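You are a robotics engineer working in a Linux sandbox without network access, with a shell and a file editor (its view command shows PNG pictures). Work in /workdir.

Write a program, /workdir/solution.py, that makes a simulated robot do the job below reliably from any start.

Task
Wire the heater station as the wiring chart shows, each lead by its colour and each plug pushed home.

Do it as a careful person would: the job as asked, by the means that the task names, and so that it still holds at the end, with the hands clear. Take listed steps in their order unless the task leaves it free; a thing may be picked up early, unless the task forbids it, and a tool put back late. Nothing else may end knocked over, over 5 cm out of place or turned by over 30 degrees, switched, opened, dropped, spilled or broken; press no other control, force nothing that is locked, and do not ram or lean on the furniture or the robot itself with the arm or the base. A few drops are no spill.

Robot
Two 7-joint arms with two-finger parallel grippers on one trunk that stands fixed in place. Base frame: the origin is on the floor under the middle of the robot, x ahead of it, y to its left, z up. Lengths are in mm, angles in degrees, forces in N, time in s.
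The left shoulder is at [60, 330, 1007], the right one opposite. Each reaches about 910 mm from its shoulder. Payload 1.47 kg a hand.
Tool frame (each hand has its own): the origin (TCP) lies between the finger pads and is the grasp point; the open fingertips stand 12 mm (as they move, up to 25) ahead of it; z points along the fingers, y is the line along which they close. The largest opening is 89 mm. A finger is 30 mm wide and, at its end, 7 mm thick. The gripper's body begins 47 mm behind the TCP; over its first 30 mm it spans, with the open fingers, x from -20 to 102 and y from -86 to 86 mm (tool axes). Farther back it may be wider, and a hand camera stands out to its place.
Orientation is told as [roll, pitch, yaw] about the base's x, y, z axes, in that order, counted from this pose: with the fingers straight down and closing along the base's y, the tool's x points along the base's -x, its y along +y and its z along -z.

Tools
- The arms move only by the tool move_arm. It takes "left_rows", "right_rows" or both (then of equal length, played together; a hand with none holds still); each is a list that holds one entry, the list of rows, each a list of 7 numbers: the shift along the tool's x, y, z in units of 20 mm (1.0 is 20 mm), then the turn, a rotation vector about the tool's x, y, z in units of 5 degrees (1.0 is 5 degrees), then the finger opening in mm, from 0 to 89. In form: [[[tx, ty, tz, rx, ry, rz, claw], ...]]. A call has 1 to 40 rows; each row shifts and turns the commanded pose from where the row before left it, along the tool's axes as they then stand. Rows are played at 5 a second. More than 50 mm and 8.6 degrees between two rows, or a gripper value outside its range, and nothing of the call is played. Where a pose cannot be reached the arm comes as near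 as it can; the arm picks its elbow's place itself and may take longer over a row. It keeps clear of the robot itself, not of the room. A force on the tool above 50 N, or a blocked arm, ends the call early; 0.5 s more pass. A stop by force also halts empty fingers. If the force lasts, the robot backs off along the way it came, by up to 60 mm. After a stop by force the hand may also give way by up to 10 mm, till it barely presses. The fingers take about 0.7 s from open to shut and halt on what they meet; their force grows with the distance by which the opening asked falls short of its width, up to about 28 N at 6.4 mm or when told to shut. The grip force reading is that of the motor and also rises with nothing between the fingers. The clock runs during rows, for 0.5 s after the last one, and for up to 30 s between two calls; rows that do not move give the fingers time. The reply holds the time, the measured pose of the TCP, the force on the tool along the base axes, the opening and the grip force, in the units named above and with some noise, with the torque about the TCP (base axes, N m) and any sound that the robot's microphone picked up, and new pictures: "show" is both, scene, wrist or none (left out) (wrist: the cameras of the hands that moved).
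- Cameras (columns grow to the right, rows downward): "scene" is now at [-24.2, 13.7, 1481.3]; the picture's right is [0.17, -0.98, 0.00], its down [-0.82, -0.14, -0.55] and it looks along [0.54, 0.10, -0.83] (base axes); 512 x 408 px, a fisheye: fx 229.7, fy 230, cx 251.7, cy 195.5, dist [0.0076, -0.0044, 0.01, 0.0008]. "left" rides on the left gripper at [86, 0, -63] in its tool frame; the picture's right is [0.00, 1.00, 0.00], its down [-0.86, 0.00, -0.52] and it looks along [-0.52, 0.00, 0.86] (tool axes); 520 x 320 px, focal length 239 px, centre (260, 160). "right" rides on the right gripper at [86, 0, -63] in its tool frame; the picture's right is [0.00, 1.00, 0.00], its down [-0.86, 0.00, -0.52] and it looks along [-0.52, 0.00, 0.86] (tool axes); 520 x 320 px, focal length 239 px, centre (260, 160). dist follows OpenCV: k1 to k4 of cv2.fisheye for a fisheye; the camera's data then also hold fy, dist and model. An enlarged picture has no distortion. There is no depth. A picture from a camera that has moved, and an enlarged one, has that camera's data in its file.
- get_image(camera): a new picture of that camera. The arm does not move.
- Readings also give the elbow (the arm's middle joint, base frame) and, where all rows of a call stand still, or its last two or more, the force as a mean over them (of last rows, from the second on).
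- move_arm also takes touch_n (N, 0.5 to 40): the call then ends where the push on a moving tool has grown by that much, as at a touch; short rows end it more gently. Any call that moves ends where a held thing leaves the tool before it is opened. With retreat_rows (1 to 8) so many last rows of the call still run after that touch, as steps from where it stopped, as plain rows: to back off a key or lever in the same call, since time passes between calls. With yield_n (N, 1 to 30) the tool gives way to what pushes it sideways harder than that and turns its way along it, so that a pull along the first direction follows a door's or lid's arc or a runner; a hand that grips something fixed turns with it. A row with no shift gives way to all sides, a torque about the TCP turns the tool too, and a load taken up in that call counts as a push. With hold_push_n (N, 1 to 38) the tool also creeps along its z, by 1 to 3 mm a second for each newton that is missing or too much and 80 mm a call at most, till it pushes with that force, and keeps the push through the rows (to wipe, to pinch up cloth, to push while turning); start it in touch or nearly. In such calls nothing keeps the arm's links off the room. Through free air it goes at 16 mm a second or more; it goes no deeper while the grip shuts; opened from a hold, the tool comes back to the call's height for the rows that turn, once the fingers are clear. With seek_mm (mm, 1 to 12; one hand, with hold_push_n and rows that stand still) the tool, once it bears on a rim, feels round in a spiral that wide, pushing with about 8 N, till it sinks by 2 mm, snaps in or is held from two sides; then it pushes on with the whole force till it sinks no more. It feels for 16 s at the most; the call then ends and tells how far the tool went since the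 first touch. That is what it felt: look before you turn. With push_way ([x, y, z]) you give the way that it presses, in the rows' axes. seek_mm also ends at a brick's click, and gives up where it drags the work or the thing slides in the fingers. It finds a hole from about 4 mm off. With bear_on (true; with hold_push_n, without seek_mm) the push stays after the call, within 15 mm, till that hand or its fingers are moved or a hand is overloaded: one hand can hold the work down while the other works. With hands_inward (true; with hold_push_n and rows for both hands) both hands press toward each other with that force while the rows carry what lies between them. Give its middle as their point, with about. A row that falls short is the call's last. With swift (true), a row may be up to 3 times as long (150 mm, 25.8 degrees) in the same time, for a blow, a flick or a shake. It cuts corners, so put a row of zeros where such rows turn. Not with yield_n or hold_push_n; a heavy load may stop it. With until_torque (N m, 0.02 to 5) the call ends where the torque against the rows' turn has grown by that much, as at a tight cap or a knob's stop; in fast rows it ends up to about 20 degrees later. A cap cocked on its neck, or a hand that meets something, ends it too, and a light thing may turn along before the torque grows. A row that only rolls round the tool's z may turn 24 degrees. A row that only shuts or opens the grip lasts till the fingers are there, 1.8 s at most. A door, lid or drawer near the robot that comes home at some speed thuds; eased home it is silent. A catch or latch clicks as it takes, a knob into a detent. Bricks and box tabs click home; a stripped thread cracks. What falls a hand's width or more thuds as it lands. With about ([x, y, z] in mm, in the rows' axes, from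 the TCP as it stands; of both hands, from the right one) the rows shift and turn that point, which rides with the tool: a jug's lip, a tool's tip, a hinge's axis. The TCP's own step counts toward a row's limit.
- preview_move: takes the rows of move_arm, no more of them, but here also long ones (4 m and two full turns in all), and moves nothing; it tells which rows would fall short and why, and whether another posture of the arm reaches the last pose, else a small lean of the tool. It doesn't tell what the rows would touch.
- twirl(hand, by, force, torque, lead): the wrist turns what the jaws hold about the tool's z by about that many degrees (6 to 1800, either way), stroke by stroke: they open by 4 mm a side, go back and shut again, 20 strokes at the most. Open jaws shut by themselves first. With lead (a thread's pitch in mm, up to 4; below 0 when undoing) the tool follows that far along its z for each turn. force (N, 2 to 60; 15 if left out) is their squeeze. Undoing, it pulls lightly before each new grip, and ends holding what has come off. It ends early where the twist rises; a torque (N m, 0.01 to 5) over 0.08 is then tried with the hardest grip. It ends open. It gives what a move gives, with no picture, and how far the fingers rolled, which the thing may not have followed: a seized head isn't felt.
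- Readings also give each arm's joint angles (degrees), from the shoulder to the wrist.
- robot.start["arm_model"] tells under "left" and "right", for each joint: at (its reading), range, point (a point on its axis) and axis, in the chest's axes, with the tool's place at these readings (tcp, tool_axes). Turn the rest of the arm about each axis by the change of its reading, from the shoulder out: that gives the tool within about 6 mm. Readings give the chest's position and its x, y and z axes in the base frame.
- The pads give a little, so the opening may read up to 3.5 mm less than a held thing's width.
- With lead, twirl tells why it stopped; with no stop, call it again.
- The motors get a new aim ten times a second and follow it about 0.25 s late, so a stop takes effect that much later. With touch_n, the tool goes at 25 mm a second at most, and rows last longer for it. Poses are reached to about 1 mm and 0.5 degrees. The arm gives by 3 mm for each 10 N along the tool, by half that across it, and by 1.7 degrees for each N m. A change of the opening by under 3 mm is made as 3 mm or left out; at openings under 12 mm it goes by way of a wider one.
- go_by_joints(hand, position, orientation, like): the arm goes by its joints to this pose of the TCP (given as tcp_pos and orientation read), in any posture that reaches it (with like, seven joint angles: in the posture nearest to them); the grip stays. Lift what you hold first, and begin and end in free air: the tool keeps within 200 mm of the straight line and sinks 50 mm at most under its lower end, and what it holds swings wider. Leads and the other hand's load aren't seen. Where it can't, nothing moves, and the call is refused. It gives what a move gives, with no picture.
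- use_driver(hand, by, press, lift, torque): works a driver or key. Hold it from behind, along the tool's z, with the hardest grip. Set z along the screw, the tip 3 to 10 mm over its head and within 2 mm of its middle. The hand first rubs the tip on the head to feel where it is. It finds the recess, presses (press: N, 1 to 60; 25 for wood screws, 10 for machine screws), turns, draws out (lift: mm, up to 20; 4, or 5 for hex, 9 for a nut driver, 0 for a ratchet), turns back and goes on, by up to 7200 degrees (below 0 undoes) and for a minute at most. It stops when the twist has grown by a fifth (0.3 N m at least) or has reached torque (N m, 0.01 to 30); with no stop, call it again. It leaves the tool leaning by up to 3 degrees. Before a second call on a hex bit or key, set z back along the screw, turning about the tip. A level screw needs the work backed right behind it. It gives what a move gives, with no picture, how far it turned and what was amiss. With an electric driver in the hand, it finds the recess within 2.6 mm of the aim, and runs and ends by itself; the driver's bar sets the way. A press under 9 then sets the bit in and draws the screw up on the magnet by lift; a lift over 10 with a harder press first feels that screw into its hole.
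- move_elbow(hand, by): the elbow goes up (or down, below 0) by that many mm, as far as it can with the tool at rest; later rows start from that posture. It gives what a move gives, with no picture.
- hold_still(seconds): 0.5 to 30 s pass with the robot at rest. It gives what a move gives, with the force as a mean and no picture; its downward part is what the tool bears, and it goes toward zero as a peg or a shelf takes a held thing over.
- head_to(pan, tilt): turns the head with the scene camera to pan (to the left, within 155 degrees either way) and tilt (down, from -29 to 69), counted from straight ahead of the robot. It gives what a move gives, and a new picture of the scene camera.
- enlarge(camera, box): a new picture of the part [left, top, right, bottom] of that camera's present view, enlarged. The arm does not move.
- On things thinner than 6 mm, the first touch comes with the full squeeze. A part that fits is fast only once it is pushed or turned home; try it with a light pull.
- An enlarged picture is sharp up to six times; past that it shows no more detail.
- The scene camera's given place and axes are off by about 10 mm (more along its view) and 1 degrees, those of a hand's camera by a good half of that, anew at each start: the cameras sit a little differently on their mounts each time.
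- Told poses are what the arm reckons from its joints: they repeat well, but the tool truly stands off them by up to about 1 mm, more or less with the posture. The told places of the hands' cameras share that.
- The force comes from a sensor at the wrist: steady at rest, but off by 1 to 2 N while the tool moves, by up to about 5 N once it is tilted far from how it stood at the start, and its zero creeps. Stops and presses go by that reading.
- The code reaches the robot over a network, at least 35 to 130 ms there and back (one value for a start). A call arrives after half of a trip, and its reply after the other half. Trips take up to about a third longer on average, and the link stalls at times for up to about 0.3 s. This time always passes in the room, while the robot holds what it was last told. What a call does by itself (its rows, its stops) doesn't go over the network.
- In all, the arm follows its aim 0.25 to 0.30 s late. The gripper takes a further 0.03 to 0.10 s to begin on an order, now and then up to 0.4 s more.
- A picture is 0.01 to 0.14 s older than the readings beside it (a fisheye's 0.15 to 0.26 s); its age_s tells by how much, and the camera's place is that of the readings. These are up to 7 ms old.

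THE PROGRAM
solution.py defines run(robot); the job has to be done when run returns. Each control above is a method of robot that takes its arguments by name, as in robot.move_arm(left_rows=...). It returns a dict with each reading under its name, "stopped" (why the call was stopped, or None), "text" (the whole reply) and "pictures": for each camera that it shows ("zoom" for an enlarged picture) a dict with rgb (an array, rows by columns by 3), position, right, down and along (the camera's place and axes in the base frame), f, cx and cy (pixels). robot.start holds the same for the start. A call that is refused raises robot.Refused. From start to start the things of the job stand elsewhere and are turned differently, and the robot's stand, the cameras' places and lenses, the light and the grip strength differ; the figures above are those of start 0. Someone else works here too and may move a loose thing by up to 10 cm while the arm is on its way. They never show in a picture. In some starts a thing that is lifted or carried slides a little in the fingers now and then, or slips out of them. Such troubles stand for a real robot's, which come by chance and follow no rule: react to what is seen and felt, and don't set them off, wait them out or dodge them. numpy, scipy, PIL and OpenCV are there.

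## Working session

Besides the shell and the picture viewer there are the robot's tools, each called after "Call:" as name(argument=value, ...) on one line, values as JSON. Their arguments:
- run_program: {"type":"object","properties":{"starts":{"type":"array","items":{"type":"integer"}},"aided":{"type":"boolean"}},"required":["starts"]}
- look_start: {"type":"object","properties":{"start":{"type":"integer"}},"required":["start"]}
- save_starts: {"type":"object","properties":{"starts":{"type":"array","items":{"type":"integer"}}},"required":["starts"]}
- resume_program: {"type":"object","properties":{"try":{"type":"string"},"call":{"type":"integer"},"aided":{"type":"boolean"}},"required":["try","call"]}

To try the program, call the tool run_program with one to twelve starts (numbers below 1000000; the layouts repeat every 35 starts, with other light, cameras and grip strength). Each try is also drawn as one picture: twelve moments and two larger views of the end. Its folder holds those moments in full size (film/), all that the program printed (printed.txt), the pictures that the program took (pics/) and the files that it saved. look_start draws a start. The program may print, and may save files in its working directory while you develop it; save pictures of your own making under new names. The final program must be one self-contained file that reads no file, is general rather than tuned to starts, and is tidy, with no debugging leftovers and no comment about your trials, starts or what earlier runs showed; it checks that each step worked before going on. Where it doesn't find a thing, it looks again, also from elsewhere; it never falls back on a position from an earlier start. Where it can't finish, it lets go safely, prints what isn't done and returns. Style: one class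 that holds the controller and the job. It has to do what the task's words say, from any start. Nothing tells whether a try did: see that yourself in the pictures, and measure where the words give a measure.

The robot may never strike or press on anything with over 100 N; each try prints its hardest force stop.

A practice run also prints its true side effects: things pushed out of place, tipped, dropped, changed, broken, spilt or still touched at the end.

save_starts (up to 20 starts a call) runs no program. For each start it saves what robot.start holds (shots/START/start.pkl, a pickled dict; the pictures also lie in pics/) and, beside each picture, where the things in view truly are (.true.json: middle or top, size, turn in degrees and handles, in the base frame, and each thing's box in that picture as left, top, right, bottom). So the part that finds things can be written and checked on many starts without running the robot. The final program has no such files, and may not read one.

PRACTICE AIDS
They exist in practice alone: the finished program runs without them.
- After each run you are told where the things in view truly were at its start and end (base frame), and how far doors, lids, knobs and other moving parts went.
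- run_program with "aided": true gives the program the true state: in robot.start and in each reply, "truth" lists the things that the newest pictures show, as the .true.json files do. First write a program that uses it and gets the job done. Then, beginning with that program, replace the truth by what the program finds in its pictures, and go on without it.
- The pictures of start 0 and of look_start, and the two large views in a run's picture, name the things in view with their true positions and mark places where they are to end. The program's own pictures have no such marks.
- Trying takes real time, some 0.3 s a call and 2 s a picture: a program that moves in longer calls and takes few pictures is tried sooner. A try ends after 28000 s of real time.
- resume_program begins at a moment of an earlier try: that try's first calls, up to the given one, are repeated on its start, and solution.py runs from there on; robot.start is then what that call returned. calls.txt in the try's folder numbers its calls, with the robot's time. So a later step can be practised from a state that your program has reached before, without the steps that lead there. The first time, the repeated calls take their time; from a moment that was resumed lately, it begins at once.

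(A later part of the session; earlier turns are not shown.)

Call:
run_program(starts=[15,30,8], aided=false)

```text
start 15: the program ran to its end; ended at 112 s after 39 calls; force stops 0; side effects: none; picture: runs/018_start15/film.png
truly, at the start (base frame, mm): red lead middle [483.0, 71.0, 754.0]; red plug middle [485.0, 208.0, 757.0], turned 42.0 degrees; red plug middle [484.0, -66.0, 757.0], turned 135.0 degrees; white lead middle [440.0, 71.0, 754.0]; white plug middle [442.0, 208.0, 757.0], turned 42.0 degrees; white plug middle [441.0, -66.0, 757.0], turned 135.0 degrees; green lead middle [397.0, 71.0, 754.0]; green plug middle [399.0, 210.0, 757.0], turned 60.0 degrees; green plug middle [398.0, -68.0, 757.0], turned 118.0 degrees; yellow lead middle [474.0, -289.0, 754.0]; yellow plug middle [477.0, -152.0, 757.0], turned 24.0 degrees; yellow plug middle [477.0, -426.0, 757.0], turned 150.0 degrees; blue lead middle [416.0, -289.0, 754.0]; blue plug middle [419.0, -152.0, 757.0], turned 24.0 degrees; blue plug middle [419.0, -426.0, 757.0], turned 150.0 degrees; coil stand middle [564.0, -274.0, 796.0], turned -90.0 degrees
truly, at the end (base frame, mm): red lead middle [483.0, 71.0, 754.0]; red plug middle [485.0, 208.0, 757.0], turned 42.0 degrees; red plug middle [484.0, -66.0, 757.0], turned 135.0 degrees; white lead middle [440.0, 71.0, 754.0]; white plug middle [442.0, 208.0, 757.0], turned 42.0 degrees; white plug middle [441.0, -66.0, 757.0], turned 135.0 degrees; green lead middle [397.0, 71.0, 754.0]; green plug middle [399.0, 210.0, 757.0], turned 60.0 degrees; green plug middle [398.0, -68.0, 757.0], turned 118.0 degrees; yellow lead middle [474.0, -289.0, 754.0]; yellow plug middle [477.0, -152.0, 757.0], turned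 24.0 degrees; yellow plug middle [477.0, -426.0, 757.0], turned 150.0 degrees; blue lead middle [416.0, -289.0, 754.0]; blue plug middle [419.0, -152.0, 757.0], turned 24.0 degrees; blue plug middle [419.0, -426.0, 757.0], turned 150.0 degrees; coil stand middle [564.0, -274.0, 796.0], turned -90.0 degrees
right True right True left True left True

start 30: the program ran to its end; ended at 94 s after 31 calls; force stops 0; side effects: none; picture: runs/018_start30/film.png
truly, at the start (base frame, mm): red lead middle [627.0, 247.0, 754.0]; red plug middle [631.0, 384.0, 757.0], turned 42.0 degrees; red plug middle [626.0, 110.0, 757.0], turned 134.0 degrees; white lead middle [584.0, 248.0, 754.0]; white plug middle [588.0, 385.0, 757.0], turned 42.0 degrees; white plug middle [583.0, 111.0, 757.0], turned 134.0 degrees; green lead middle [541.0, 249.0, 754.0]; green plug middle [545.0, 388.0, 757.0], turned 59.0 degrees; green plug middle [540.0, 110.0, 757.0], turned 117.0 degrees; yellow lead middle [612.0, -113.0, 754.0]; yellow plug middle [617.0, 24.0, 757.0], turned 23.0 degrees; yellow plug middle [612.0, -249.0, 757.0], turned 149.0 degrees; blue lead middle [554.0, -112.0, 754.0]; blue plug middle [559.0, 25.0, 757.0], turned 23.0 degrees; blue plug middle [554.0, -248.0, 757.0], turned 149.0 degrees; power supply middle [748.0, 215.0, 771.0], turned -91.0 degrees
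truly, at the end (base frame, mm): red lead middle [627.0, 247.0, 754.0]; red plug middle [631.0, 384.0, 757.0], turned 42.0 degrees; red plug middle [626.0, 110.0, 757.0], turned 134.0 degrees; white lead middle [584.0, 248.0, 754.0]; white plug middle [588.0, 385.0, 757.0], turned 42.0 degrees; white plug middle [583.0, 111.0, 757.0], turned 134.0 degrees; green lead middle [541.0, 249.0, 754.0]; green plug middle [545.0, 388.0, 757.0], turned 59.0 degrees; green plug middle [540.0, 110.0, 757.0], turned 117.0 degrees; yellow lead middle [612.0, -113.0, 754.0]; yellow plug middle [617.0, 24.0, 757.0], turned 23.0 degrees; yellow plug middle [612.0, -249.0, 757.0], turned 149.0 degrees; blue lead middle [554.0, -112.0, 754.0]; blue plug middle [559.0, 25.0, 757.0], turned 23.0 degrees; blue plug middle [554.0, -248.0, 757.0], turned 149.0 degrees; power supply middle [748.0, 215.0, 771.0], turned -91.0 degrees
right True right True left True left True

start 8: the program ran to its end; ended at 81 s after 31 calls; force stops 0; side effects: none; picture: runs/018_start8/film.png
truly, at the start (base frame, mm): red lead middle [629.0, 94.0, 754.0]; red plug middle [631.0, 231.0, 757.0], turned 42.0 degrees; red plug middle [630.0, -42.0, 757.0], turned 134.0 degrees; white lead middle [586.0, 94.0, 754.0]; white plug middle [588.0, 231.0, 757.0], turned 42.0 degrees; white plug middle [587.0, -42.0, 757.0], turned 134.0 degrees; green lead middle [543.0, 95.0, 754.0]; green plug middle [545.0, 234.0, 757.0], turned 60.0 degrees; green plug middle [544.0, -44.0, 757.0], turned 118.0 degrees; yellow lead middle [620.0, -266.0, 754.0]; yellow plug middle [623.0, -129.0, 757.0], turned 23.0 degrees; yellow plug middle [622.0, -402.0, 757.0], turned 150.0 degrees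; blue lead middle [562.0, -265.0, 754.0]; blue plug middle [565.0, -129.0, 757.0], turned 23.0 degrees; blue plug middle [564.0, -402.0, 757.0], turned 150.0 degrees; jar warmer middle [751.0, 189.0, 773.0], turned -90.0 degrees
truly, at the end (base frame, mm): red lead middle [629.0, 94.0, 754.0]; red plug middle [631.0, 231.0, 757.0], turned 42.0 degrees; red plug middle [630.0, -42.0, 757.0], turned 134.0 degrees; white lead middle [586.0, 94.0, 754.0]; white plug middle [588.0, 231.0, 757.0], turned 42.0 degrees; white plug middle [587.0, -42.0, 757.0], turned 134.0 degrees; green lead middle [543.0, 95.0, 754.0]; green plug middle [545.0, 234.0, 757.0], turned 60.0 degrees; green plug middle [544.0, -44.0, 757.0], turned 118.0 degrees; yellow lead middle [620.0, -266.0, 754.0]; yellow plug middle [623.0, -129.0, 757.0], turned 23.0 degrees; yellow plug middle [622.0, -402.0, 757.0], turned 150.0 degrees; blue lead middle [562.0, -265.0, 754.0]; blue plug middle [565.0, -129.0, 757.0], turned 23.0 degrees; blue plug middle [564.0, -402.0, 757.0], turned 150.0 degrees; power supply middle [751.0, 64.0, 771.0], turned -90.0 degrees
right True right True left True left True
```

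```bash
cd /workdir; ls; ls src dev; wc -l src/*.py; cat dev/mk.sh; cat dev/e7.py; cat dev/e9.py; ls runs | tail -20
```

```text
__pycache__
dev
pics
runs
shots
solution.py
src
start0
dev:
base.py
e1.py
e2.py
e3.py
e4.py
e5.py
e6.py
e7.py
e8.py
e9.py
geo.py
hook.py
kin.py
mk.sh
mont.py
off.py
sub.py

src:
00_head.py
10_motion.py
20_camera.py
30_sockets.py
40_room.py
50_plugs.py
60_plan.py
70_job.py
   50 src/00_head.py
  188 src/10_motion.py
   62 src/20_camera.py
  191 src/30_sockets.py
  126 src/40_room.py
  222 src/50_plugs.py
  180 src/60_plan.py
  246 src/70_job.py
 1265 total
#!/bin/bash
# mk.sh <experiment file>
cd /workdir; cat src/*.py dev/hook.py $1 > solution.py; python3 -m py_compile solution.py
WIRING={'red':(('power supply',1),('controller',0)),'white':(('power supply',0),('jar warmer',0)),'green':(('controller',1),('heat probe',0)),'yellow':(('controller',2),('coil stand',0)),'blue':(('controller',3),('wand dock',0))}
def run(robot):
    w=Dev(Spy(robot)); pickle.dump(robot.start,open('start.pkl','wb'))
    w.survey()
    c=w.middle_of('controller'); A=w.facing['controller']@w.turn('y',30)
    w.chart=(c+w.facing['controller']@[110.5,0,-40]+A@[60,0,152],A,np.array([60,212,155.]))
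    for col in list(WIRING)[:NLEADS]: w.wire(col,WIRING[col])
    w.snap('end'); w.inspect()
    for h in HANDS: w.park(h)
    print(w.filled)
NLEADS=5

def run(robot):
    w=Dev(Spy(robot)); pickle.dump(robot.start,open('start.pkl','wb'))
    w.survey(); w.snap('s'); w.tag='chart'
    target=w.middle_of('controller')+[185,0,85]
    for hand in HANDS[::-1]:
        w.make_way(hand)
        for off in ((-350,70,330),(-330,160,290)):
            ok=w.look_from(hand,target+np.multiply(off,(1,SIDE[hand],1)),target)
            if ok: w.close_up(hand,target,330)
            print(hand,ok,end=' ')
010_start5
010_start7
010_start8
010_start9
011_start15
011_start30
011_start9
012_start0
012_start9
013_start9
014_start0
014_start15
014_start30
014_start9
015_start0
016_start0
017_start0
018_start15
018_start30
018_start8
```

```bash
cd /workdir; cat src/00_head.py src/10_motion.py src/20_camera.py
```

```text
"""Wire the heater station: five leads, ten plugs, as the wiring chart shows.

Lengths are in mm and angles in degrees unless a name says otherwise.  A pose is a pair
(position, rotation matrix) in the base frame.  A plug's own frame has its origin in the middle
of the face that carries the pin, and x along the pin.  A socket is named (device, number), the
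sockets of a device being counted from the left.
"""
import itertools

import cv2
import numpy as np
from scipy import ndimage, optimize
from scipy.spatial import cKDTree
from scipy.spatial.transform import Rotation

HANDS = ("left", "right")
SIDE = {"left": 1.0, "right": -1.0}
SHOULDER = {hand: np.array([60.0, 330.0 * side, 1007.0]) for hand, side in SIDE.items()}
UP = np.array([0.0, 0.0, 1.0])
TOOL_DOWN = np.diag([-1.0, 1.0, -1.0])

# Each device: the colour of its top over that of the board, how many sockets it has, its case
# (x, y, half depth, half width) and what stands on it (x, y, radius, height), from its sockets' middle.
DEVICES = {
    "jar warmer": ((1.50, 1.47, 1.37), 1, (28, 15, 60, 43), (50, 15, 32, 5)),
    "power supply": ((0.86, 0.87, 0.88), 2, (28, 0, 60, 43), None),
    "controller": ((0.38, 0.38, 0.38), 4, (28, 0, 60, 80), (63, -37, 13, 13)),
    "coil stand": ((0.79, 0.55, 0.37), 1, (-8, -28, 28, 50), (-5, -58, 19, 51)),
    "heat probe": ((0.46, 0.92, 0.98), 1, (-8, -28, 28, 50), (-5, -58, 17, 59)),
    "wand dock": ((0.54, 0.42, 0.75), 1, (28, -15, 60, 35), (58, -15, 11, 76)),
}
CASE_HEIGHT = 40.0

# Each lead: the hues and the strength of its colour, the length of its pins and of its cord.
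LEADS = {
    "red": ((-14, 12), 0.50, 10.0, 250.0),
    "white": (None, None, 10.0, 250.0),
    "green": ((105, 162), 0.36, 14.0, 250.0),
    "yellow": ((39, 66), 0.56, 10.0, 290.0),
    "blue": ((205, 242), 0.46, 10.0, 290.0),
}
PLUG_LENGTH, PLUG_HALF, PLUG_ROUNDING = 25.3, 6.45, 2.4
SLEEVE_END, SLEEVE_FOOT, SLEEVE_RIM = 35.0, 3.8, 3.3
PLUG_MIDDLE = np.array([-PLUG_LENGTH / 2, 0.0, 0.0])
FINGER_TIP, FINGER_HALF = 24.5, 15.0
OPEN_TO_TAKE, OPEN_TO_LEAVE = 30.0, 24.0
# How far before, beside and above its socket a held plug waits, so that the camera sees past it.
SIGHT = (48, 28, 38)


class Wiring:
    """The controller of the two arms and the wiring job."""

    def __init__(self, robot):
        self.robot = robot
        self.state = robot.start
        self.aim = {hand: self.pose(hand) for hand in HANDS}
        self.claw = {hand: min(89.0, self.state[hand + "_finger_gap"]) for hand in HANDS}
        self.heard = ""
        self.mount = {}
        for hand in HANDS:
            picture = robot.start["pictures"][hand]
            place, axes = self.pose(hand)
            self.mount[hand] = (axes.T @ (picture["position"] - place), axes.T @ self.camera_axes(picture))
        self.mount_error = {hand: np.zeros(6) for hand in HANDS}
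        self.tint = {hand: np.ones(3, np.float32) for hand in HANDS}
        self.level = 790.0
        self.sockets = {}
        self.facing = {}
        self.filled = {}
        self.cords = {}
        self.chart = None
        self.busy = HANDS[0]
        self.sockets_moved = False
        self.failures = 0
        self.dice = np.random.default_rng(0)

    # ------------------------------------------------------------------ geometry

    @staticmethod
    def turn(axis, degrees):
        return Rotation.from_euler(axis, degrees, degrees=True).as_matrix()

    @staticmethod
    def unit(vector):
        return vector / np.maximum(np.linalg.norm(vector, axis=-1, keepdims=True), 1e-9)

    @staticmethod
    def angle_between(axes, other):
        return np.degrees(Rotation.from_matrix(axes.T @ other).magnitude())

    @staticmethod
    def compose(outer, inner):
        return outer[0] + outer[1] @ inner[0], outer[1] @ inner[1]

    @staticmethod
    def invert(pose):
        return -pose[1].T @ pose[0], pose[1].T

    @staticmethod
    def steps(start, end, step, turn_step):
        """Poses along the straight way from start (left out) to end."""
        spin = Rotation.from_matrix(start[1].T @ end[1]).as_rotvec()
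        count = int(max(1, np.ceil(np.linalg.norm(end[0] - start[0]) / step),
                        np.ceil(np.degrees(np.linalg.norm(spin)) / turn_step)))
        shares = np.arange(1, count + 1) / count
        turns = Rotation.from_rotvec(shares[:, None] * spin).as_matrix()
        return [(start[0] + share * (end[0] - start[0]), start[1] @ turned) for share, turned in zip(shares, turns)]

    # ------------------------------------------------------------------ moving

    def pose(self, hand):
        return (np.array(self.state[hand + "_tcp_pos"], float),
                self.turn("xyz", self.state[hand + "_orientation"]) @ TOOL_DOWN)

    def joints(self, hand):
        return np.radians(self.state[hand + "_joint angles"])

    def note(self, reply):
        self.state = reply
        self.heard += " ".join(line for line in reply["text"].splitlines() if line.startswith("heard"))
        return reply

    def rows(self, hand, poses):
        rows, last = [], self.aim[hand]
        for pose in poses:
            shift = last[1].T @ (pose[0] - last[0]) / 20.0
            spin = np.degrees(Rotation.from_matrix(last[1].T @ pose[1]).as_rotvec()) / 5.0
            rows.append([float(value) for value in (*shift, *spin, self.claw[hand])])
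            last = pose
        return rows

    def way(self, hand, waypoints, step, turn_step):
        poses = [self.aim[hand]]
        for waypoint in waypoints:
            poses += self.steps(poses[-1], waypoint, step, turn_step)
        return poses[1:]

    def move(self, hand, *waypoints, step=30.0, turn_step=6.0, **options):
        """Lead the tool straight through the waypoints; True if it was neither stopped nor fell short."""
        poses = self.way(hand, waypoints, step, turn_step)
        for first in range(0, len(poses), 40):
            part = poses[first:first + 40]
            start = self.aim[hand]
            reply = self.note(self.robot.move_arm(**{hand + "_rows": [self.rows(hand, part)]}, **options))
            place, axes = self.pose(hand)
            if reply["stopped"]:
                self.aim[hand] = (place, axes)
                if "row's line" in reply["stopped"]:
                    line = [pose for before, after in zip([start] + part, part) for pose in self.steps(before, after, 0.1, 90)]
                    self.aim[hand] = min([start] + line, key=lambda pose: np.linalg.norm(pose[0] - place))
                return False
            self.aim[hand] = part[-1]
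            if np.linalg.norm(place - part[-1][0]) > 25 or self.angle_between(axes, part[-1][1]) > 6:
                return False
        return True

    def in_reach(self, hand, *waypoints):
        poses = self.way(hand, waypoints, 60.0, 15.0)
        if len(poses) > 40:
            poses = waypoints
        try:
            return "every row is in reach" in self.robot.preview_move(**{hand + "_rows": [self.rows(hand, poses)]})["text"]
        except self.robot.Refused:
            return False

    def set_fingers(self, hand, opening):
        self.claw[hand] = float(opening)
        self.note(self.robot.move_arm(**{hand + "_rows": [self.rows(hand, [self.aim[hand]] * 4)]}))

    def swing(self, hand, pose, joints=None):
        """Go through free air by the joints, ending in the posture nearest to the given one."""
        if joints is None:
            joints = self.posture(hand, pose)
        if joints is None:
            return False
        angles = Rotation.from_matrix(pose[1] @ TOOL_DOWN).as_euler("xyz", degrees=True)
        try:
            self.note(self.robot.go_by_joints(hand=hand, position=pose[0].tolist(), orientation=angles.tolist(),
                                              like=np.degrees(joints).tolist()))
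        except self.robot.Refused:
            return False
        arrived = not self.state["stopped"] and np.linalg.norm(self.pose(hand)[0] - pose[0]) < 6
        self.aim[hand] = pose if arrived else self.pose(hand)
        return arrived

    # ------------------------------------------------------------------ the arm's model

    def forward(self, hand, joints):
        """Tool places and axes, and the joints' points and axes, for many postures at once."""
        model = self.robot.start["arm_model"][hand]
        chest = np.array(self.robot.start["chest position"])
        points, hinges = np.array(model["point"]) + chest, self.unit(np.array(model["axis"]))
        change = joints - np.radians(model["at"])
        axes, shift = np.tile(np.eye(3), (len(joints), 1, 1)), np.zeros((len(joints), 3))
        joint_points, joint_axes = [], []
        for index in range(7):
            joint_points.append(axes @ points[index] + shift)
            joint_axes.append(axes @ hinges[index])
            axes = axes @ Rotation.from_rotvec(change[:, index, None] * hinges[index]).as_matrix()
            shift = joint_points[-1] - axes @ points[index]
        return (axes @ (np.array(model["tcp"]) + chest) + shift, axes @ np.array(model["tool_axes"]).T,
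                np.stack(joint_points, 1), np.stack(joint_axes, 1))

    def solve(self, hand, places, axes, joints, rounds):
        """Damped inverse kinematics for many poses at once: the postures, and which of them arrive."""
        limits = np.radians(self.robot.start["arm_model"][hand]["range"]) + np.radians([6.0, -6.0])
        limits[3, 0] = np.radians(28.0)
        for _ in range(rounds + 1):
            tool, tool_axes, points, hinges = self.forward(hand, joints)
            miss = axes @ tool_axes.transpose(0, 2, 1)
            error = np.hstack([(places - tool) / 300.0, Rotation.from_matrix(miss).as_rotvec()])
            jacobian = np.concatenate([np.cross(hinges, tool[:, None] - points) / 300.0, hinges], 2)
            normal = jacobian.transpose(0, 2, 1) @ jacobian + 2e-3 * np.eye(6)
            change = (jacobian @ np.linalg.solve(normal, error[..., None]))[..., 0]
            change *= np.minimum(1.0, 0.4 / np.maximum(np.abs(change).max(1, keepdims=True), 1e-9))
            joints = np.clip(joints + change, limits[:, 0], limits[:, 1])
        return joints, np.abs(error).max(1) < 0.01

    def seed_postures(self, hand, places, axes):
        """Elbow-up postures that roughly face the poses, with the last joint wound to suit."""
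        wrists = places - 247.0 * axes[:, :, 2]
        bearing = np.arctan2(wrists[:, 1] - SHOULDER[hand][1], wrists[:, 0] - SHOULDER[hand][0])
        joints = np.tile(np.radians([0.0, 25.0, 0.0, 95.0, 0.0, 70.0, 0.0]), (len(places), 1))
        joints[:, 0] = -SIDE[hand] * bearing
        _, tool_axes, _, hinges = self.forward(hand, joints)
        quaternion = Rotation.from_matrix(axes @ tool_axes.transpose(0, 2, 1)).as_quat()
        twist = 2.0 * np.arctan2(np.sum(quaternion[:, :3] * hinges[:, 6], 1), quaternion[:, 3])
        joints[:, 6] = np.clip((twist + np.pi) % (2.0 * np.pi) - np.pi, -2.9, 2.9)
        return joints

    def posture(self, hand, pose):
        places, axes = np.tile(pose[0], (3, 1)), np.tile(pose[1], (3, 1, 1))
        seeds = self.seed_postures(hand, places, axes)
        seeds[1:, 6] = (-2.6, 2.6)
        joints, arrived = self.solve(hand, places, axes, seeds, 30)
        return joints[np.argmax(arrived)] if arrived.any() else None

    # ------------------------------------------------------------------ cameras

    @staticmethod
    def camera_axes(picture):
        return Rotation.from_matrix(np.column_stack([picture[key] for key in ("right", "down", "along")])).as_matrix()

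    def camera(self, view, error=None):
        """The pose of the camera that took a view, with its mounting error taken out."""
        error = self.mount_error[view["hand"]] if error is None else error
        return self.compose(view["told"], (error[:3], Rotation.from_rotvec(np.radians(error[3:])).as_matrix()))

    def project(self, view, points, camera=None):
        place, axes = camera or self.camera(view)
        local = (np.asarray(points) - place) @ axes
        return local[..., :2] / np.maximum(local[..., 2:], 1.0) * view["f"] + view["centre"]

    def rays(self, view, pixels):
        flat = (np.asarray(pixels) - view["centre"]) / view["f"]
        return self.unit(np.concatenate([flat, np.ones_like(flat[..., :1])], -1) @ self.camera(view)[1].T)

    def on_level(self, view, pixels, height):
        place, rays = self.camera(view)[0], self.rays(view, pixels)
        return place + rays * ((height - place[2]) / rays[..., 2:])

    def as_view(self, hand, picture):
        return {"hand": hand, "rgb": np.asarray(picture["rgb"], np.float32) / self.tint[hand], "f": float(picture["f"]),
                "centre": np.array([picture["cx"], picture["cy"]]) - 0.5,
                "told": (np.array(picture["position"], float), self.camera_axes(picture)),
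                "tool": self.pose(hand)}

    def photo(self, hand):
        return self.as_view(hand, self.robot.get_image(camera=hand)["pictures"][hand])

    def close_up(self, hand, point, height):
        """An enlarged view about a point that spans at least the given height there."""
        wide = self.robot.start["pictures"][hand]
        view = {"hand": hand, "told": self.compose(self.pose(hand), self.mount[hand]), "f": wide["f"],
                "centre": np.array([wide["cx"], wide["cy"]])}
        size = np.array(wide["rgb"].shape[1::-1], float)
        depth = np.linalg.norm(point - view["told"][0])
        box = size * np.clip(height * wide["f"] / depth / size[1], 1 / 6, 1.0)
        corner = np.clip(self.project(view, point) - box / 2, 0, size - box)
        reply = self.robot.enlarge(camera=hand, box=[int(round(edge)) for edge in (*corner, *(corner + box))])
        return self.as_view(hand, reply["pictures"]["zoom"])

    def look_pose(self, hand, eye, target, bearing):
        """The tool pose whose camera stands at eye and sees target clear of the fingers.

        The bearing is the way, about the vertical, from the camera toward the fingers."""
        along = self.unit(np.asarray(target, float) - eye)
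        right = self.unit(np.cross(self.turn("z", bearing) @ [1.0, 0.0, 0.0] + UP * np.hypot(*along[:2]) * 1e-3, along))
        axes = np.column_stack([right, np.cross(along, right), along]) @ self.turn("x", -7.0)
        return self.compose((np.asarray(eye, float), axes), self.invert(self.mount[hand]))

    def flatten(self, view, origin, across, down, size):
        """The picture of a plane, with the given steps per column and row, and where it holds data."""
        columns, rows = np.meshgrid(np.arange(size[0]), np.arange(size[1]))
        points = origin + columns[..., None] * np.asarray(across) + rows[..., None] * np.asarray(down)
        pixels = self.project(view, points).astype(np.float32)
        seen = np.all((pixels > 0) & (pixels < np.array(view["rgb"].shape[1::-1]) - 1), -1)
        return cv2.remap(view["rgb"], pixels, None, cv2.INTER_LINEAR, borderMode=cv2.BORDER_REPLICATE), seen
```

```bash
cd /workdir; cat src/30_sockets.py src/40_room.py
```

```text
    # ------------------------------------------------------------------ sockets and devices

    def plan_view(self, view, middle, half_x, half_y, step):
        """A view laid flat on the level of middle, far side up; also gives pixel -> place."""
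        origin = middle + [half_x, half_y, 0.0]
        size = (int(2 * half_y / step) + 1, int(2 * half_x / step) + 1)
        flat, seen = self.flatten(view, origin, [0, -step, 0], [-step, 0, 0], size)
        return flat, seen, lambda column, row: origin - [row * step, column * step, 0.0]

    @staticmethod
    def peak_offset(scores, row, column):
        """Where a peak lies between the pixels, as (columns, rows)."""
        shifts = []
        for low, top, high in (scores[row, column - 1:column + 2], scores[row - 1:row + 2, column]):
            shifts.append(0.5 * (low - high) / min(low - 2 * top + high, -1e-9))
        return np.clip(shifts, -1.0, 1.0)

    def find_sockets(self, view, middle, half_x, half_y, step=0.5, reach=8.5):
        """Round dark holes on the level of middle: spots whose shading depends on the radius alone."""
        flat, seen, place_of = self.plan_view(view, middle, half_x, half_y, step)
        grey = cv2.GaussianBlur(flat.mean(2), (0, 0), 0.35 / step)
        grey -= grey.mean()
        half = int(reach / step)
        radius = np.hypot(*np.mgrid[-half:half + 1, -half:half + 1]) * step
        disc = (radius <= reach).astype(np.float32)
        disc /= disc.sum()
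        mean = cv2.filter2D(grey, -1, disc)
        spread = cv2.filter2D(grey * grey, -1, disc) - mean * mean
        explained, means = np.zeros_like(grey), []
        for inner, outer in zip([-1.0, *np.arange(1.3, 4.9, 0.5)], [*np.arange(1.3, 4.9, 0.5), reach]):
            ring = ((radius > inner) & (radius <= outer)).astype(np.float32)
            means.append(cv2.filter2D(grey, -1, ring / ring.sum()))
            explained += disc[ring > 0].sum() * (means[-1] - mean) ** 2
        scores = explained / (spread + 2.0)
        hollow = np.max(means[1:], 0) - means[0]
        whole = cv2.erode(seen.astype(np.uint8), np.ones((half + 3, half + 3), np.uint8), borderValue=0) > 0
        peaks = (scores == cv2.dilate(scores, np.ones((half, half), np.uint8))) & (scores > 0.7) & (hollow > 8) & whole
        sockets = []
        for row, column in zip(*np.nonzero(peaks)):
            place = place_of(*(np.array([column, row]) + self.peak_offset(scores, row, column)))
            around = np.median(cv2.getRectSubPix(flat, radius.shape, (float(column), float(row)))[radius > 5.5], 0)
            sockets.append({"place": place, "pixel": self.project(view, place), "score": scores[row, column],
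                            "colour": around, "device": self.device_of(around / self.grey_of(view)), "view": view})
        return sorted(sockets, key=lambda socket: -socket["score"])

    @staticmethod
    def grey_of(view):
        """The colour that the grey work board has in a view."""
        if "grey" not in view:
            pixels = view["rgb"][::3, ::3].reshape(-1, 3)
            dull = pixels[(np.ptp(pixels, axis=1) < 0.25 * pixels.max(1)) & (pixels.mean(1) > 70)]
            view["grey"] = np.median(dull, 0) if len(dull) > 50 else np.full(3, 128.0)
        return view["grey"]

    @staticmethod
    def device_of(colour):
        def unlikeness(device):
            ratio = np.log(np.maximum(colour, 0.01) / DEVICES[device][0])
            return np.hypot(ratio.mean(), 3.0 * ratio.std())
        return min(DEVICES, key=unlikeness)

    def sockets_in(self, view):
        """All open sockets that a view shows, the clearest first."""
        rows, columns = view["rgb"].shape[:2]
        eye = self.camera(view)[0]
        rays = self.rays(view, np.array([[0, 0], [columns, 0], [0, rows], [columns, rows]], float))
        places = eye + rays * (eye[2] - self.level) / np.maximum(-rays[:, 2:], 0.5)
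        low, high = places.min(0), places.max(0)
        return self.find_sockets(view, np.array([*(low + high)[:2] / 2, self.level]), *(high - low)[:2] / 2)

    def name_sockets(self, found):
        """Name the sockets of every device whose open sockets are all among those found."""
        named = {}
        for device, (_, count, _, _) in DEVICES.items():
            names = [(device, number) for number in range(count) if (device, number) not in self.filled]
            holes = []
            for socket in sorted(found, key=lambda socket: -socket["score"]):
                if socket["device"] == device and socket["score"] > 0.78 \
                        and all(np.linalg.norm(socket["place"] - other) > 15 for other in holes):
                    holes.append(socket["place"])
            holes = sorted(holes[:len(names)], key=lambda place: -place[1])
            gaps = np.linalg.norm(np.diff(holes, axis=0), axis=1) if len(holes) > 1 else []
            if len(holes) == len(names) and np.allclose(gaps, 39.0 * np.diff([name[1] for name in names]), atol=6):
                named.update(zip(names, holes))
        return named

    def sightings(self, found, known):
        """Pair found sockets with the known sockets next to them."""
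        return [(name, socket) for socket in found for name, place in known.items()
                if socket["device"] == name[0] and np.linalg.norm(socket["place"] - place) < 18]

    def adjust(self, sightings):
        """Fit both cameras' mounting errors and the sockets' places to the sightings."""
        names = list(self.sockets)
        which = [names.index(name) for name, _ in sightings]
        views = [socket["view"] for _, socket in sightings]
        hands = [HANDS.index(view["hand"]) for view in views]
        eyes, axes = (np.array([view["told"][part] for view in views]) for part in (0, 1))
        slopes = np.array([(socket["pixel"] - view["centre"]) / view["f"] for (_, socket), view in zip(sightings, views)])
        guess = np.concatenate([*(self.mount_error[hand] for hand in HANDS), [self.level],
                                *(place[:2] for place in self.sockets.values())])

        def unpack(values):
            return values[:12].reshape(2, 6), np.column_stack([values[13:].reshape(-1, 2), np.full(len(names), values[12])])

        def misses(values):
            errors, places = unpack(values)
            local = np.einsum("ni,nij->nj", places[which] - eyes, axes) - errors[hands, :3]
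            local = Rotation.from_rotvec(np.radians(errors[hands, 3:])).apply(local, inverse=True)
            return np.concatenate([(local[:, :2] - slopes * local[:, 2:]).ravel(), 1e-3 * (values - guess),
                                   (errors * 0.3 / [4.0, 4.0, 6.0, 0.5, 0.5, 0.5]).ravel()])

        errors, places = unpack(optimize.least_squares(misses, guess, loss="soft_l1", f_scale=0.7).x)
        self.mount_error, self.sockets, self.level = dict(zip(HANDS, errors)), dict(zip(names, places)), places[0, 2]

    def middle_of(self, device):
        return np.mean([place for name, place in self.sockets.items() if name[0] == device], 0)

    def set_facing(self):
        """The way that each device is turned: by its row of sockets, or else like the controller."""
        for device, (_, count, _, _) in DEVICES.items():
            first, last = ((device, 0), (device, count - 1)) if count > 1 else (("controller", 0), ("controller", 3))
            row = self.sockets[first] - self.sockets[last]
            self.facing[device] = self.turn("z", np.degrees(np.arctan2(-row[0], row[1])))

    def overviews(self):
        """Look over the bench from one stand after another; gives what each hand has found so far."""
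        found = {hand: [] for hand in HANDS}
        for ahead, aside in ((690, 190), (570, 190), (790, 190), (640, 300), (740, 80)):
            for hand in HANDS:
                side = SIDE[hand]
                if self.look_from(hand, [min(ahead - 180, 560), side * max(aside, 190), self.level + 350],
                                  [ahead, side * (aside - 40), self.level]):
                    for across in (aside - 280, aside - 70, aside + 140):
                        found[hand] += self.sockets_in(self.close_up(hand, np.array([ahead, side * across, self.level]), 230))
            yield found

    def inspect(self):
        """Look at the sockets again: follow devices that have moved, and note plugs that are not in."""
        for hand in HANDS:
            self.set_fingers(hand, 89)
        for found in self.overviews():
            holes = found["left"] + found["right"]
            for name, hole in self.sightings(holes, {name: self.sockets[name] for name in self.filled}):
                if hole["score"] > 0.85:
                    self.filled.pop(name, None)
            named = self.name_sockets(holes)
            if len(named) + len(self.filled) == len(self.sockets):
                break
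        for device in {name[0] for name in named}:
            names = [name for name in named if name[0] == device]
            old, new = (np.array([places[name] for name in names]) for places in (self.sockets, named))
            bearings = [np.degrees(np.arctan2(*(row[0] - row[-1])[1::-1])) for row in (old, new)]
            turned = self.turn("z", bearings[1] - bearings[0])
            if np.abs(new - old).max() > 4:
                self.sockets.update({name: new.mean(0) + turned @ (place - old.mean(0))
                                     for name, place in self.sockets.items() if name[0] == device})
        self.set_facing()
        self.sockets_moved = False

    def survey(self):
        """Find all sockets, and from them how the hand cameras really sit."""
        for found in self.overviews():
            named = {hand: self.name_sockets(found[hand]) for hand in HANDS}
            self.sockets = {**named["right"], **named["left"]}
            if len(self.sockets) == sum(device[1] for device in DEVICES.values()):
                break
        else:
            self.sockets = {}
            return False
        sightings = []
        for hand in HANDS:
            sightings += self.sightings(found[hand], {**self.sockets, **named[hand]})
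        self.adjust(sightings)
        self.set_facing()
        for hand in HANDS:
            side = SIDE[hand]
            target = self.middle_of("controller") + [0, 70 * side, 0]
            self.make_way(hand)
            for eye, bearing in (((-130, -100 * side, 210), 55 * side), ((-70, 40 * side, 230), 180),
                                 ((-110, 150 * side, 200), -100 * side)):
                if self.look_from(hand, target + eye, target, bearing):
                    sightings += self.sightings(self.sockets_in(self.close_up(hand, target, 190)), self.sockets)
                    self.adjust(sightings)
            greys = [socket["colour"] for name, socket in sightings
                     if socket["view"]["hand"] == hand and name[0] in ("power supply", "controller")]
            if greys:
                self.tint[hand] = (np.mean(greys, 0) / np.mean(greys)).astype(np.float32)
        self.set_facing()
        return True

    # ------------------------------------------------------------------ keeping clear

    @staticmethod
    def hand_balls(gap):
        """Balls (x, y, z, radius; tool frame) that fill the hand at a finger opening."""
        half = gap / 2.0
        tip = FINGER_TIP if gap < 50 else 18.0
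        balls = []
        for side in (-1.0, 1.0):
            balls += [(x, side * (half + y), tip, 0.0) for x in (-FINGER_HALF, FINGER_HALF) for y in (0.0, 7.0)]
            balls += [(x, side * (half + 3.5), tip - z, 3.5) for x in (-11.5, -4, 4, 11.5) for z in (3.5, 11, 20, 30, 40)]
            balls += [(x, side * (half + 7), tip - z, 6.0) for x in (-6, 6) for z in (16, 27, 38)]
            balls += [(0, side * (half + 14 + share * (32 - 0.2 * half)), -18 - 24 * share, 11.0) for share in (0, 0.5, 1)]
            balls += [(x, side * y, -58, 10.0) for x in (-13, 13) for y in (15, 45)]
            balls += [(0, side * 30, -75, 26.0), (0, side * 22, -108, 31.0), (0, side * 8, -145, 37.0)]
        balls += [(0, 0, -190, 42.0), (0, 0, -235, 48.0), (-42, 0, -104, 26.0), (96, 0, -85, 22.0)]
        balls += [(50, 0, -113, 8.0), (65, 0, -104, 8.0), (80, 0, -95, 8.0)]
        return np.array(balls)

    @staticmethod
    def to_block(local, half):
        beyond = np.abs(local) - half
        return np.linalg.norm(np.maximum(beyond, 0), axis=-1) + np.minimum(beyond.max(-1), 0)

    def to_post(self, points, foot, radius, height):
        local = points - foot
        return self.to_block(np.stack([np.hypot(local[..., 0], local[..., 1]), local[..., 2]], -1), [radius, height])

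    def to_solids(self, points, board=True):
        """How far points are from the board, the devices, the seated plugs and the chart."""
        distance = points[..., 2] - (self.level - CASE_HEIGHT) if board else np.full(points.shape[:-1], 1e3)
        for device, axes in self.facing.items():
            _, _, case, post = DEVICES[device]
            local = (points - self.middle_of(device)) @ axes
            distance = np.minimum(distance, self.to_block(local - [*case[:2], -CASE_HEIGHT], [*case[2:], CASE_HEIGHT]))
            if post:
                distance = np.minimum(distance, self.to_post(local, [*post[:2], 0], *post[2:]))
        for name in self.filled:
            distance = np.minimum(distance, self.to_post(points, self.sockets[name], 7.5, SLEEVE_END))
        return np.minimum(distance, self.to_chart(points)) if self.chart else distance

    def to_chart(self, points):
        return self.to_block((points - self.chart[0]) @ self.chart[1], self.chart[2])

    def hand_room(self, poses, gap, distance):
        """The least distance of the hand at each pose, by a function that gives it for points."""
        balls = self.hand_balls(gap)
        places, axes = np.array([pose[0] for pose in poses]), np.array([pose[1] for pose in poses])
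        return (distance(places[:, None] + balls[:, :3] @ axes.transpose(0, 2, 1)) - balls[:, 3]).min(1)

    def crowding(self, poses, gap, distance):
        """For each pose: 0 where the hand has all the room it should, 1 where it touches, more beyond."""
        balls = self.hand_balls(gap)
        wanted = np.clip(1.0 + 0.2 * (FINGER_TIP - balls[:, 2] - balls[:, 3]), 1.0, 15.0)
        places, axes = np.array([pose[0] for pose in poses]), np.array([pose[1] for pose in poses])
        room = distance(places[:, None] + balls[:, :3] @ axes.transpose(0, 2, 1)) - balls[:, 3]
        return np.maximum(np.where(room > 0, 1 - room / wanted, 1 - room / 15.0), 0).max(1)

    def arm_room(self, hand, joints):
        """The least distance of the forearm and wrist from the solids, in each posture."""
        points = self.forward(hand, joints)[2]
        elbow, wrist = points[:, 3, None], points[:, 5, None]
        line = elbow + np.linspace(0, 1, 6)[:, None] * (wrist - elbow)
        return self.to_solids(line).min(1) - 60.0

    def to_cords(self, but=None):
        """A function that gives the distance of points from the leads as they were last seen."""
        return self.to_cloud(np.vstack([np.zeros((0, 3))] + [cloud for colour, cloud in self.cords.items() if colour != but]))

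    @staticmethod
    def to_cloud(cloud):
        tree = cKDTree(np.vstack([cloud, np.zeros(3)]))
        return lambda points: np.minimum(tree.query(points, distance_upper_bound=90.0)[0], 90.0)

    def swing_room(self, hand, start, end):
        """The least room that the hand has while the joints go evenly from one posture to another."""
        joints = start + np.linspace(0, 1, 25)[:, None] * (end - start)
        poses, cords = list(zip(*self.forward(hand, joints)[:2])), self.to_cords()
        return min(self.hand_room(poses, self.claw[hand], lambda points: np.minimum(self.to_solids(points), cords(points))).min(),
                   self.arm_room(hand, joints).min())

    def travel(self, hand, pose, joints=None):
        """Bring the empty hand to a pose through free air, by way of higher poses if need be."""
        joints = self.posture(hand, pose) if joints is None else joints
        if joints is None:
            return False
        start, now = self.aim[hand], self.joints(hand)
        for lift in (0.0, 140.0, 200.0, 260.0):
            ends = [(place + UP * max(0.0, self.level + lift - place[2]), axes) for place, axes in (start, pose)]
            postures, arrived = self.solve(hand, np.array([end[0] for end in ends]), np.array([end[1] for end in ends]),
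                                           np.array([now, joints]), 12)
            if not arrived.all() or self.swing_room(hand, *postures) < 20:
                continue
            if ends[0][0][2] > start[0][2] + 1 and not self.move(hand, ends[0], touch_n=6):
                return False
            if not self.swing(hand, ends[1], postures[1]):
                return False
            return ends[1][0][2] < pose[0][2] + 1 or self.move(hand, pose, touch_n=6)
        return False

    def look_from(self, hand, eye, target, bearing=None):
        """Bring a hand's camera to eye, looking at target."""
        eye, target = np.asarray(eye, float), np.asarray(target, float)
        bearing = np.degrees(np.arctan2(*(target - eye)[1::-1])) if bearing is None else bearing
        for change in (0, 35, -35, 70, -70, 120, -120):
            pose = self.look_pose(hand, eye, target, bearing + change)
            if self.hand_room([pose], self.claw[hand], self.to_solids)[0] > 35 and self.travel(hand, pose):
                return True
        return False

    def park(self, hand):
        """Bring a hand up and aside; an arm that is folded too tightly for that is first led out and up."""
        pose = (np.array([380.0, 400.0 * SIDE[hand], self.level + 290]), self.turn("z", 90 * SIDE[hand]) @ TOOL_DOWN)
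        for _ in range(3):
            if np.linalg.norm(self.aim[hand][0] - pose[0]) < 20 or self.travel(hand, pose):
                return True
            place, axes = self.pose(hand)
            aloft = np.array([*place[:2], max(place[2], self.level + 230)])
            self.move(hand, (aloft, self.steepened(axes, 60.0)), ((aloft + pose[0] + [100, 0, 0]) / 2, self.steepened(axes, 80.0)), touch_n=8)
            self.note(self.robot.move_elbow(hand=hand, by=300))
        return False

    def make_way(self, hand):
        """Park the other hand."""
        return self.park(HANDS[1 - HANDS.index(hand)])
```

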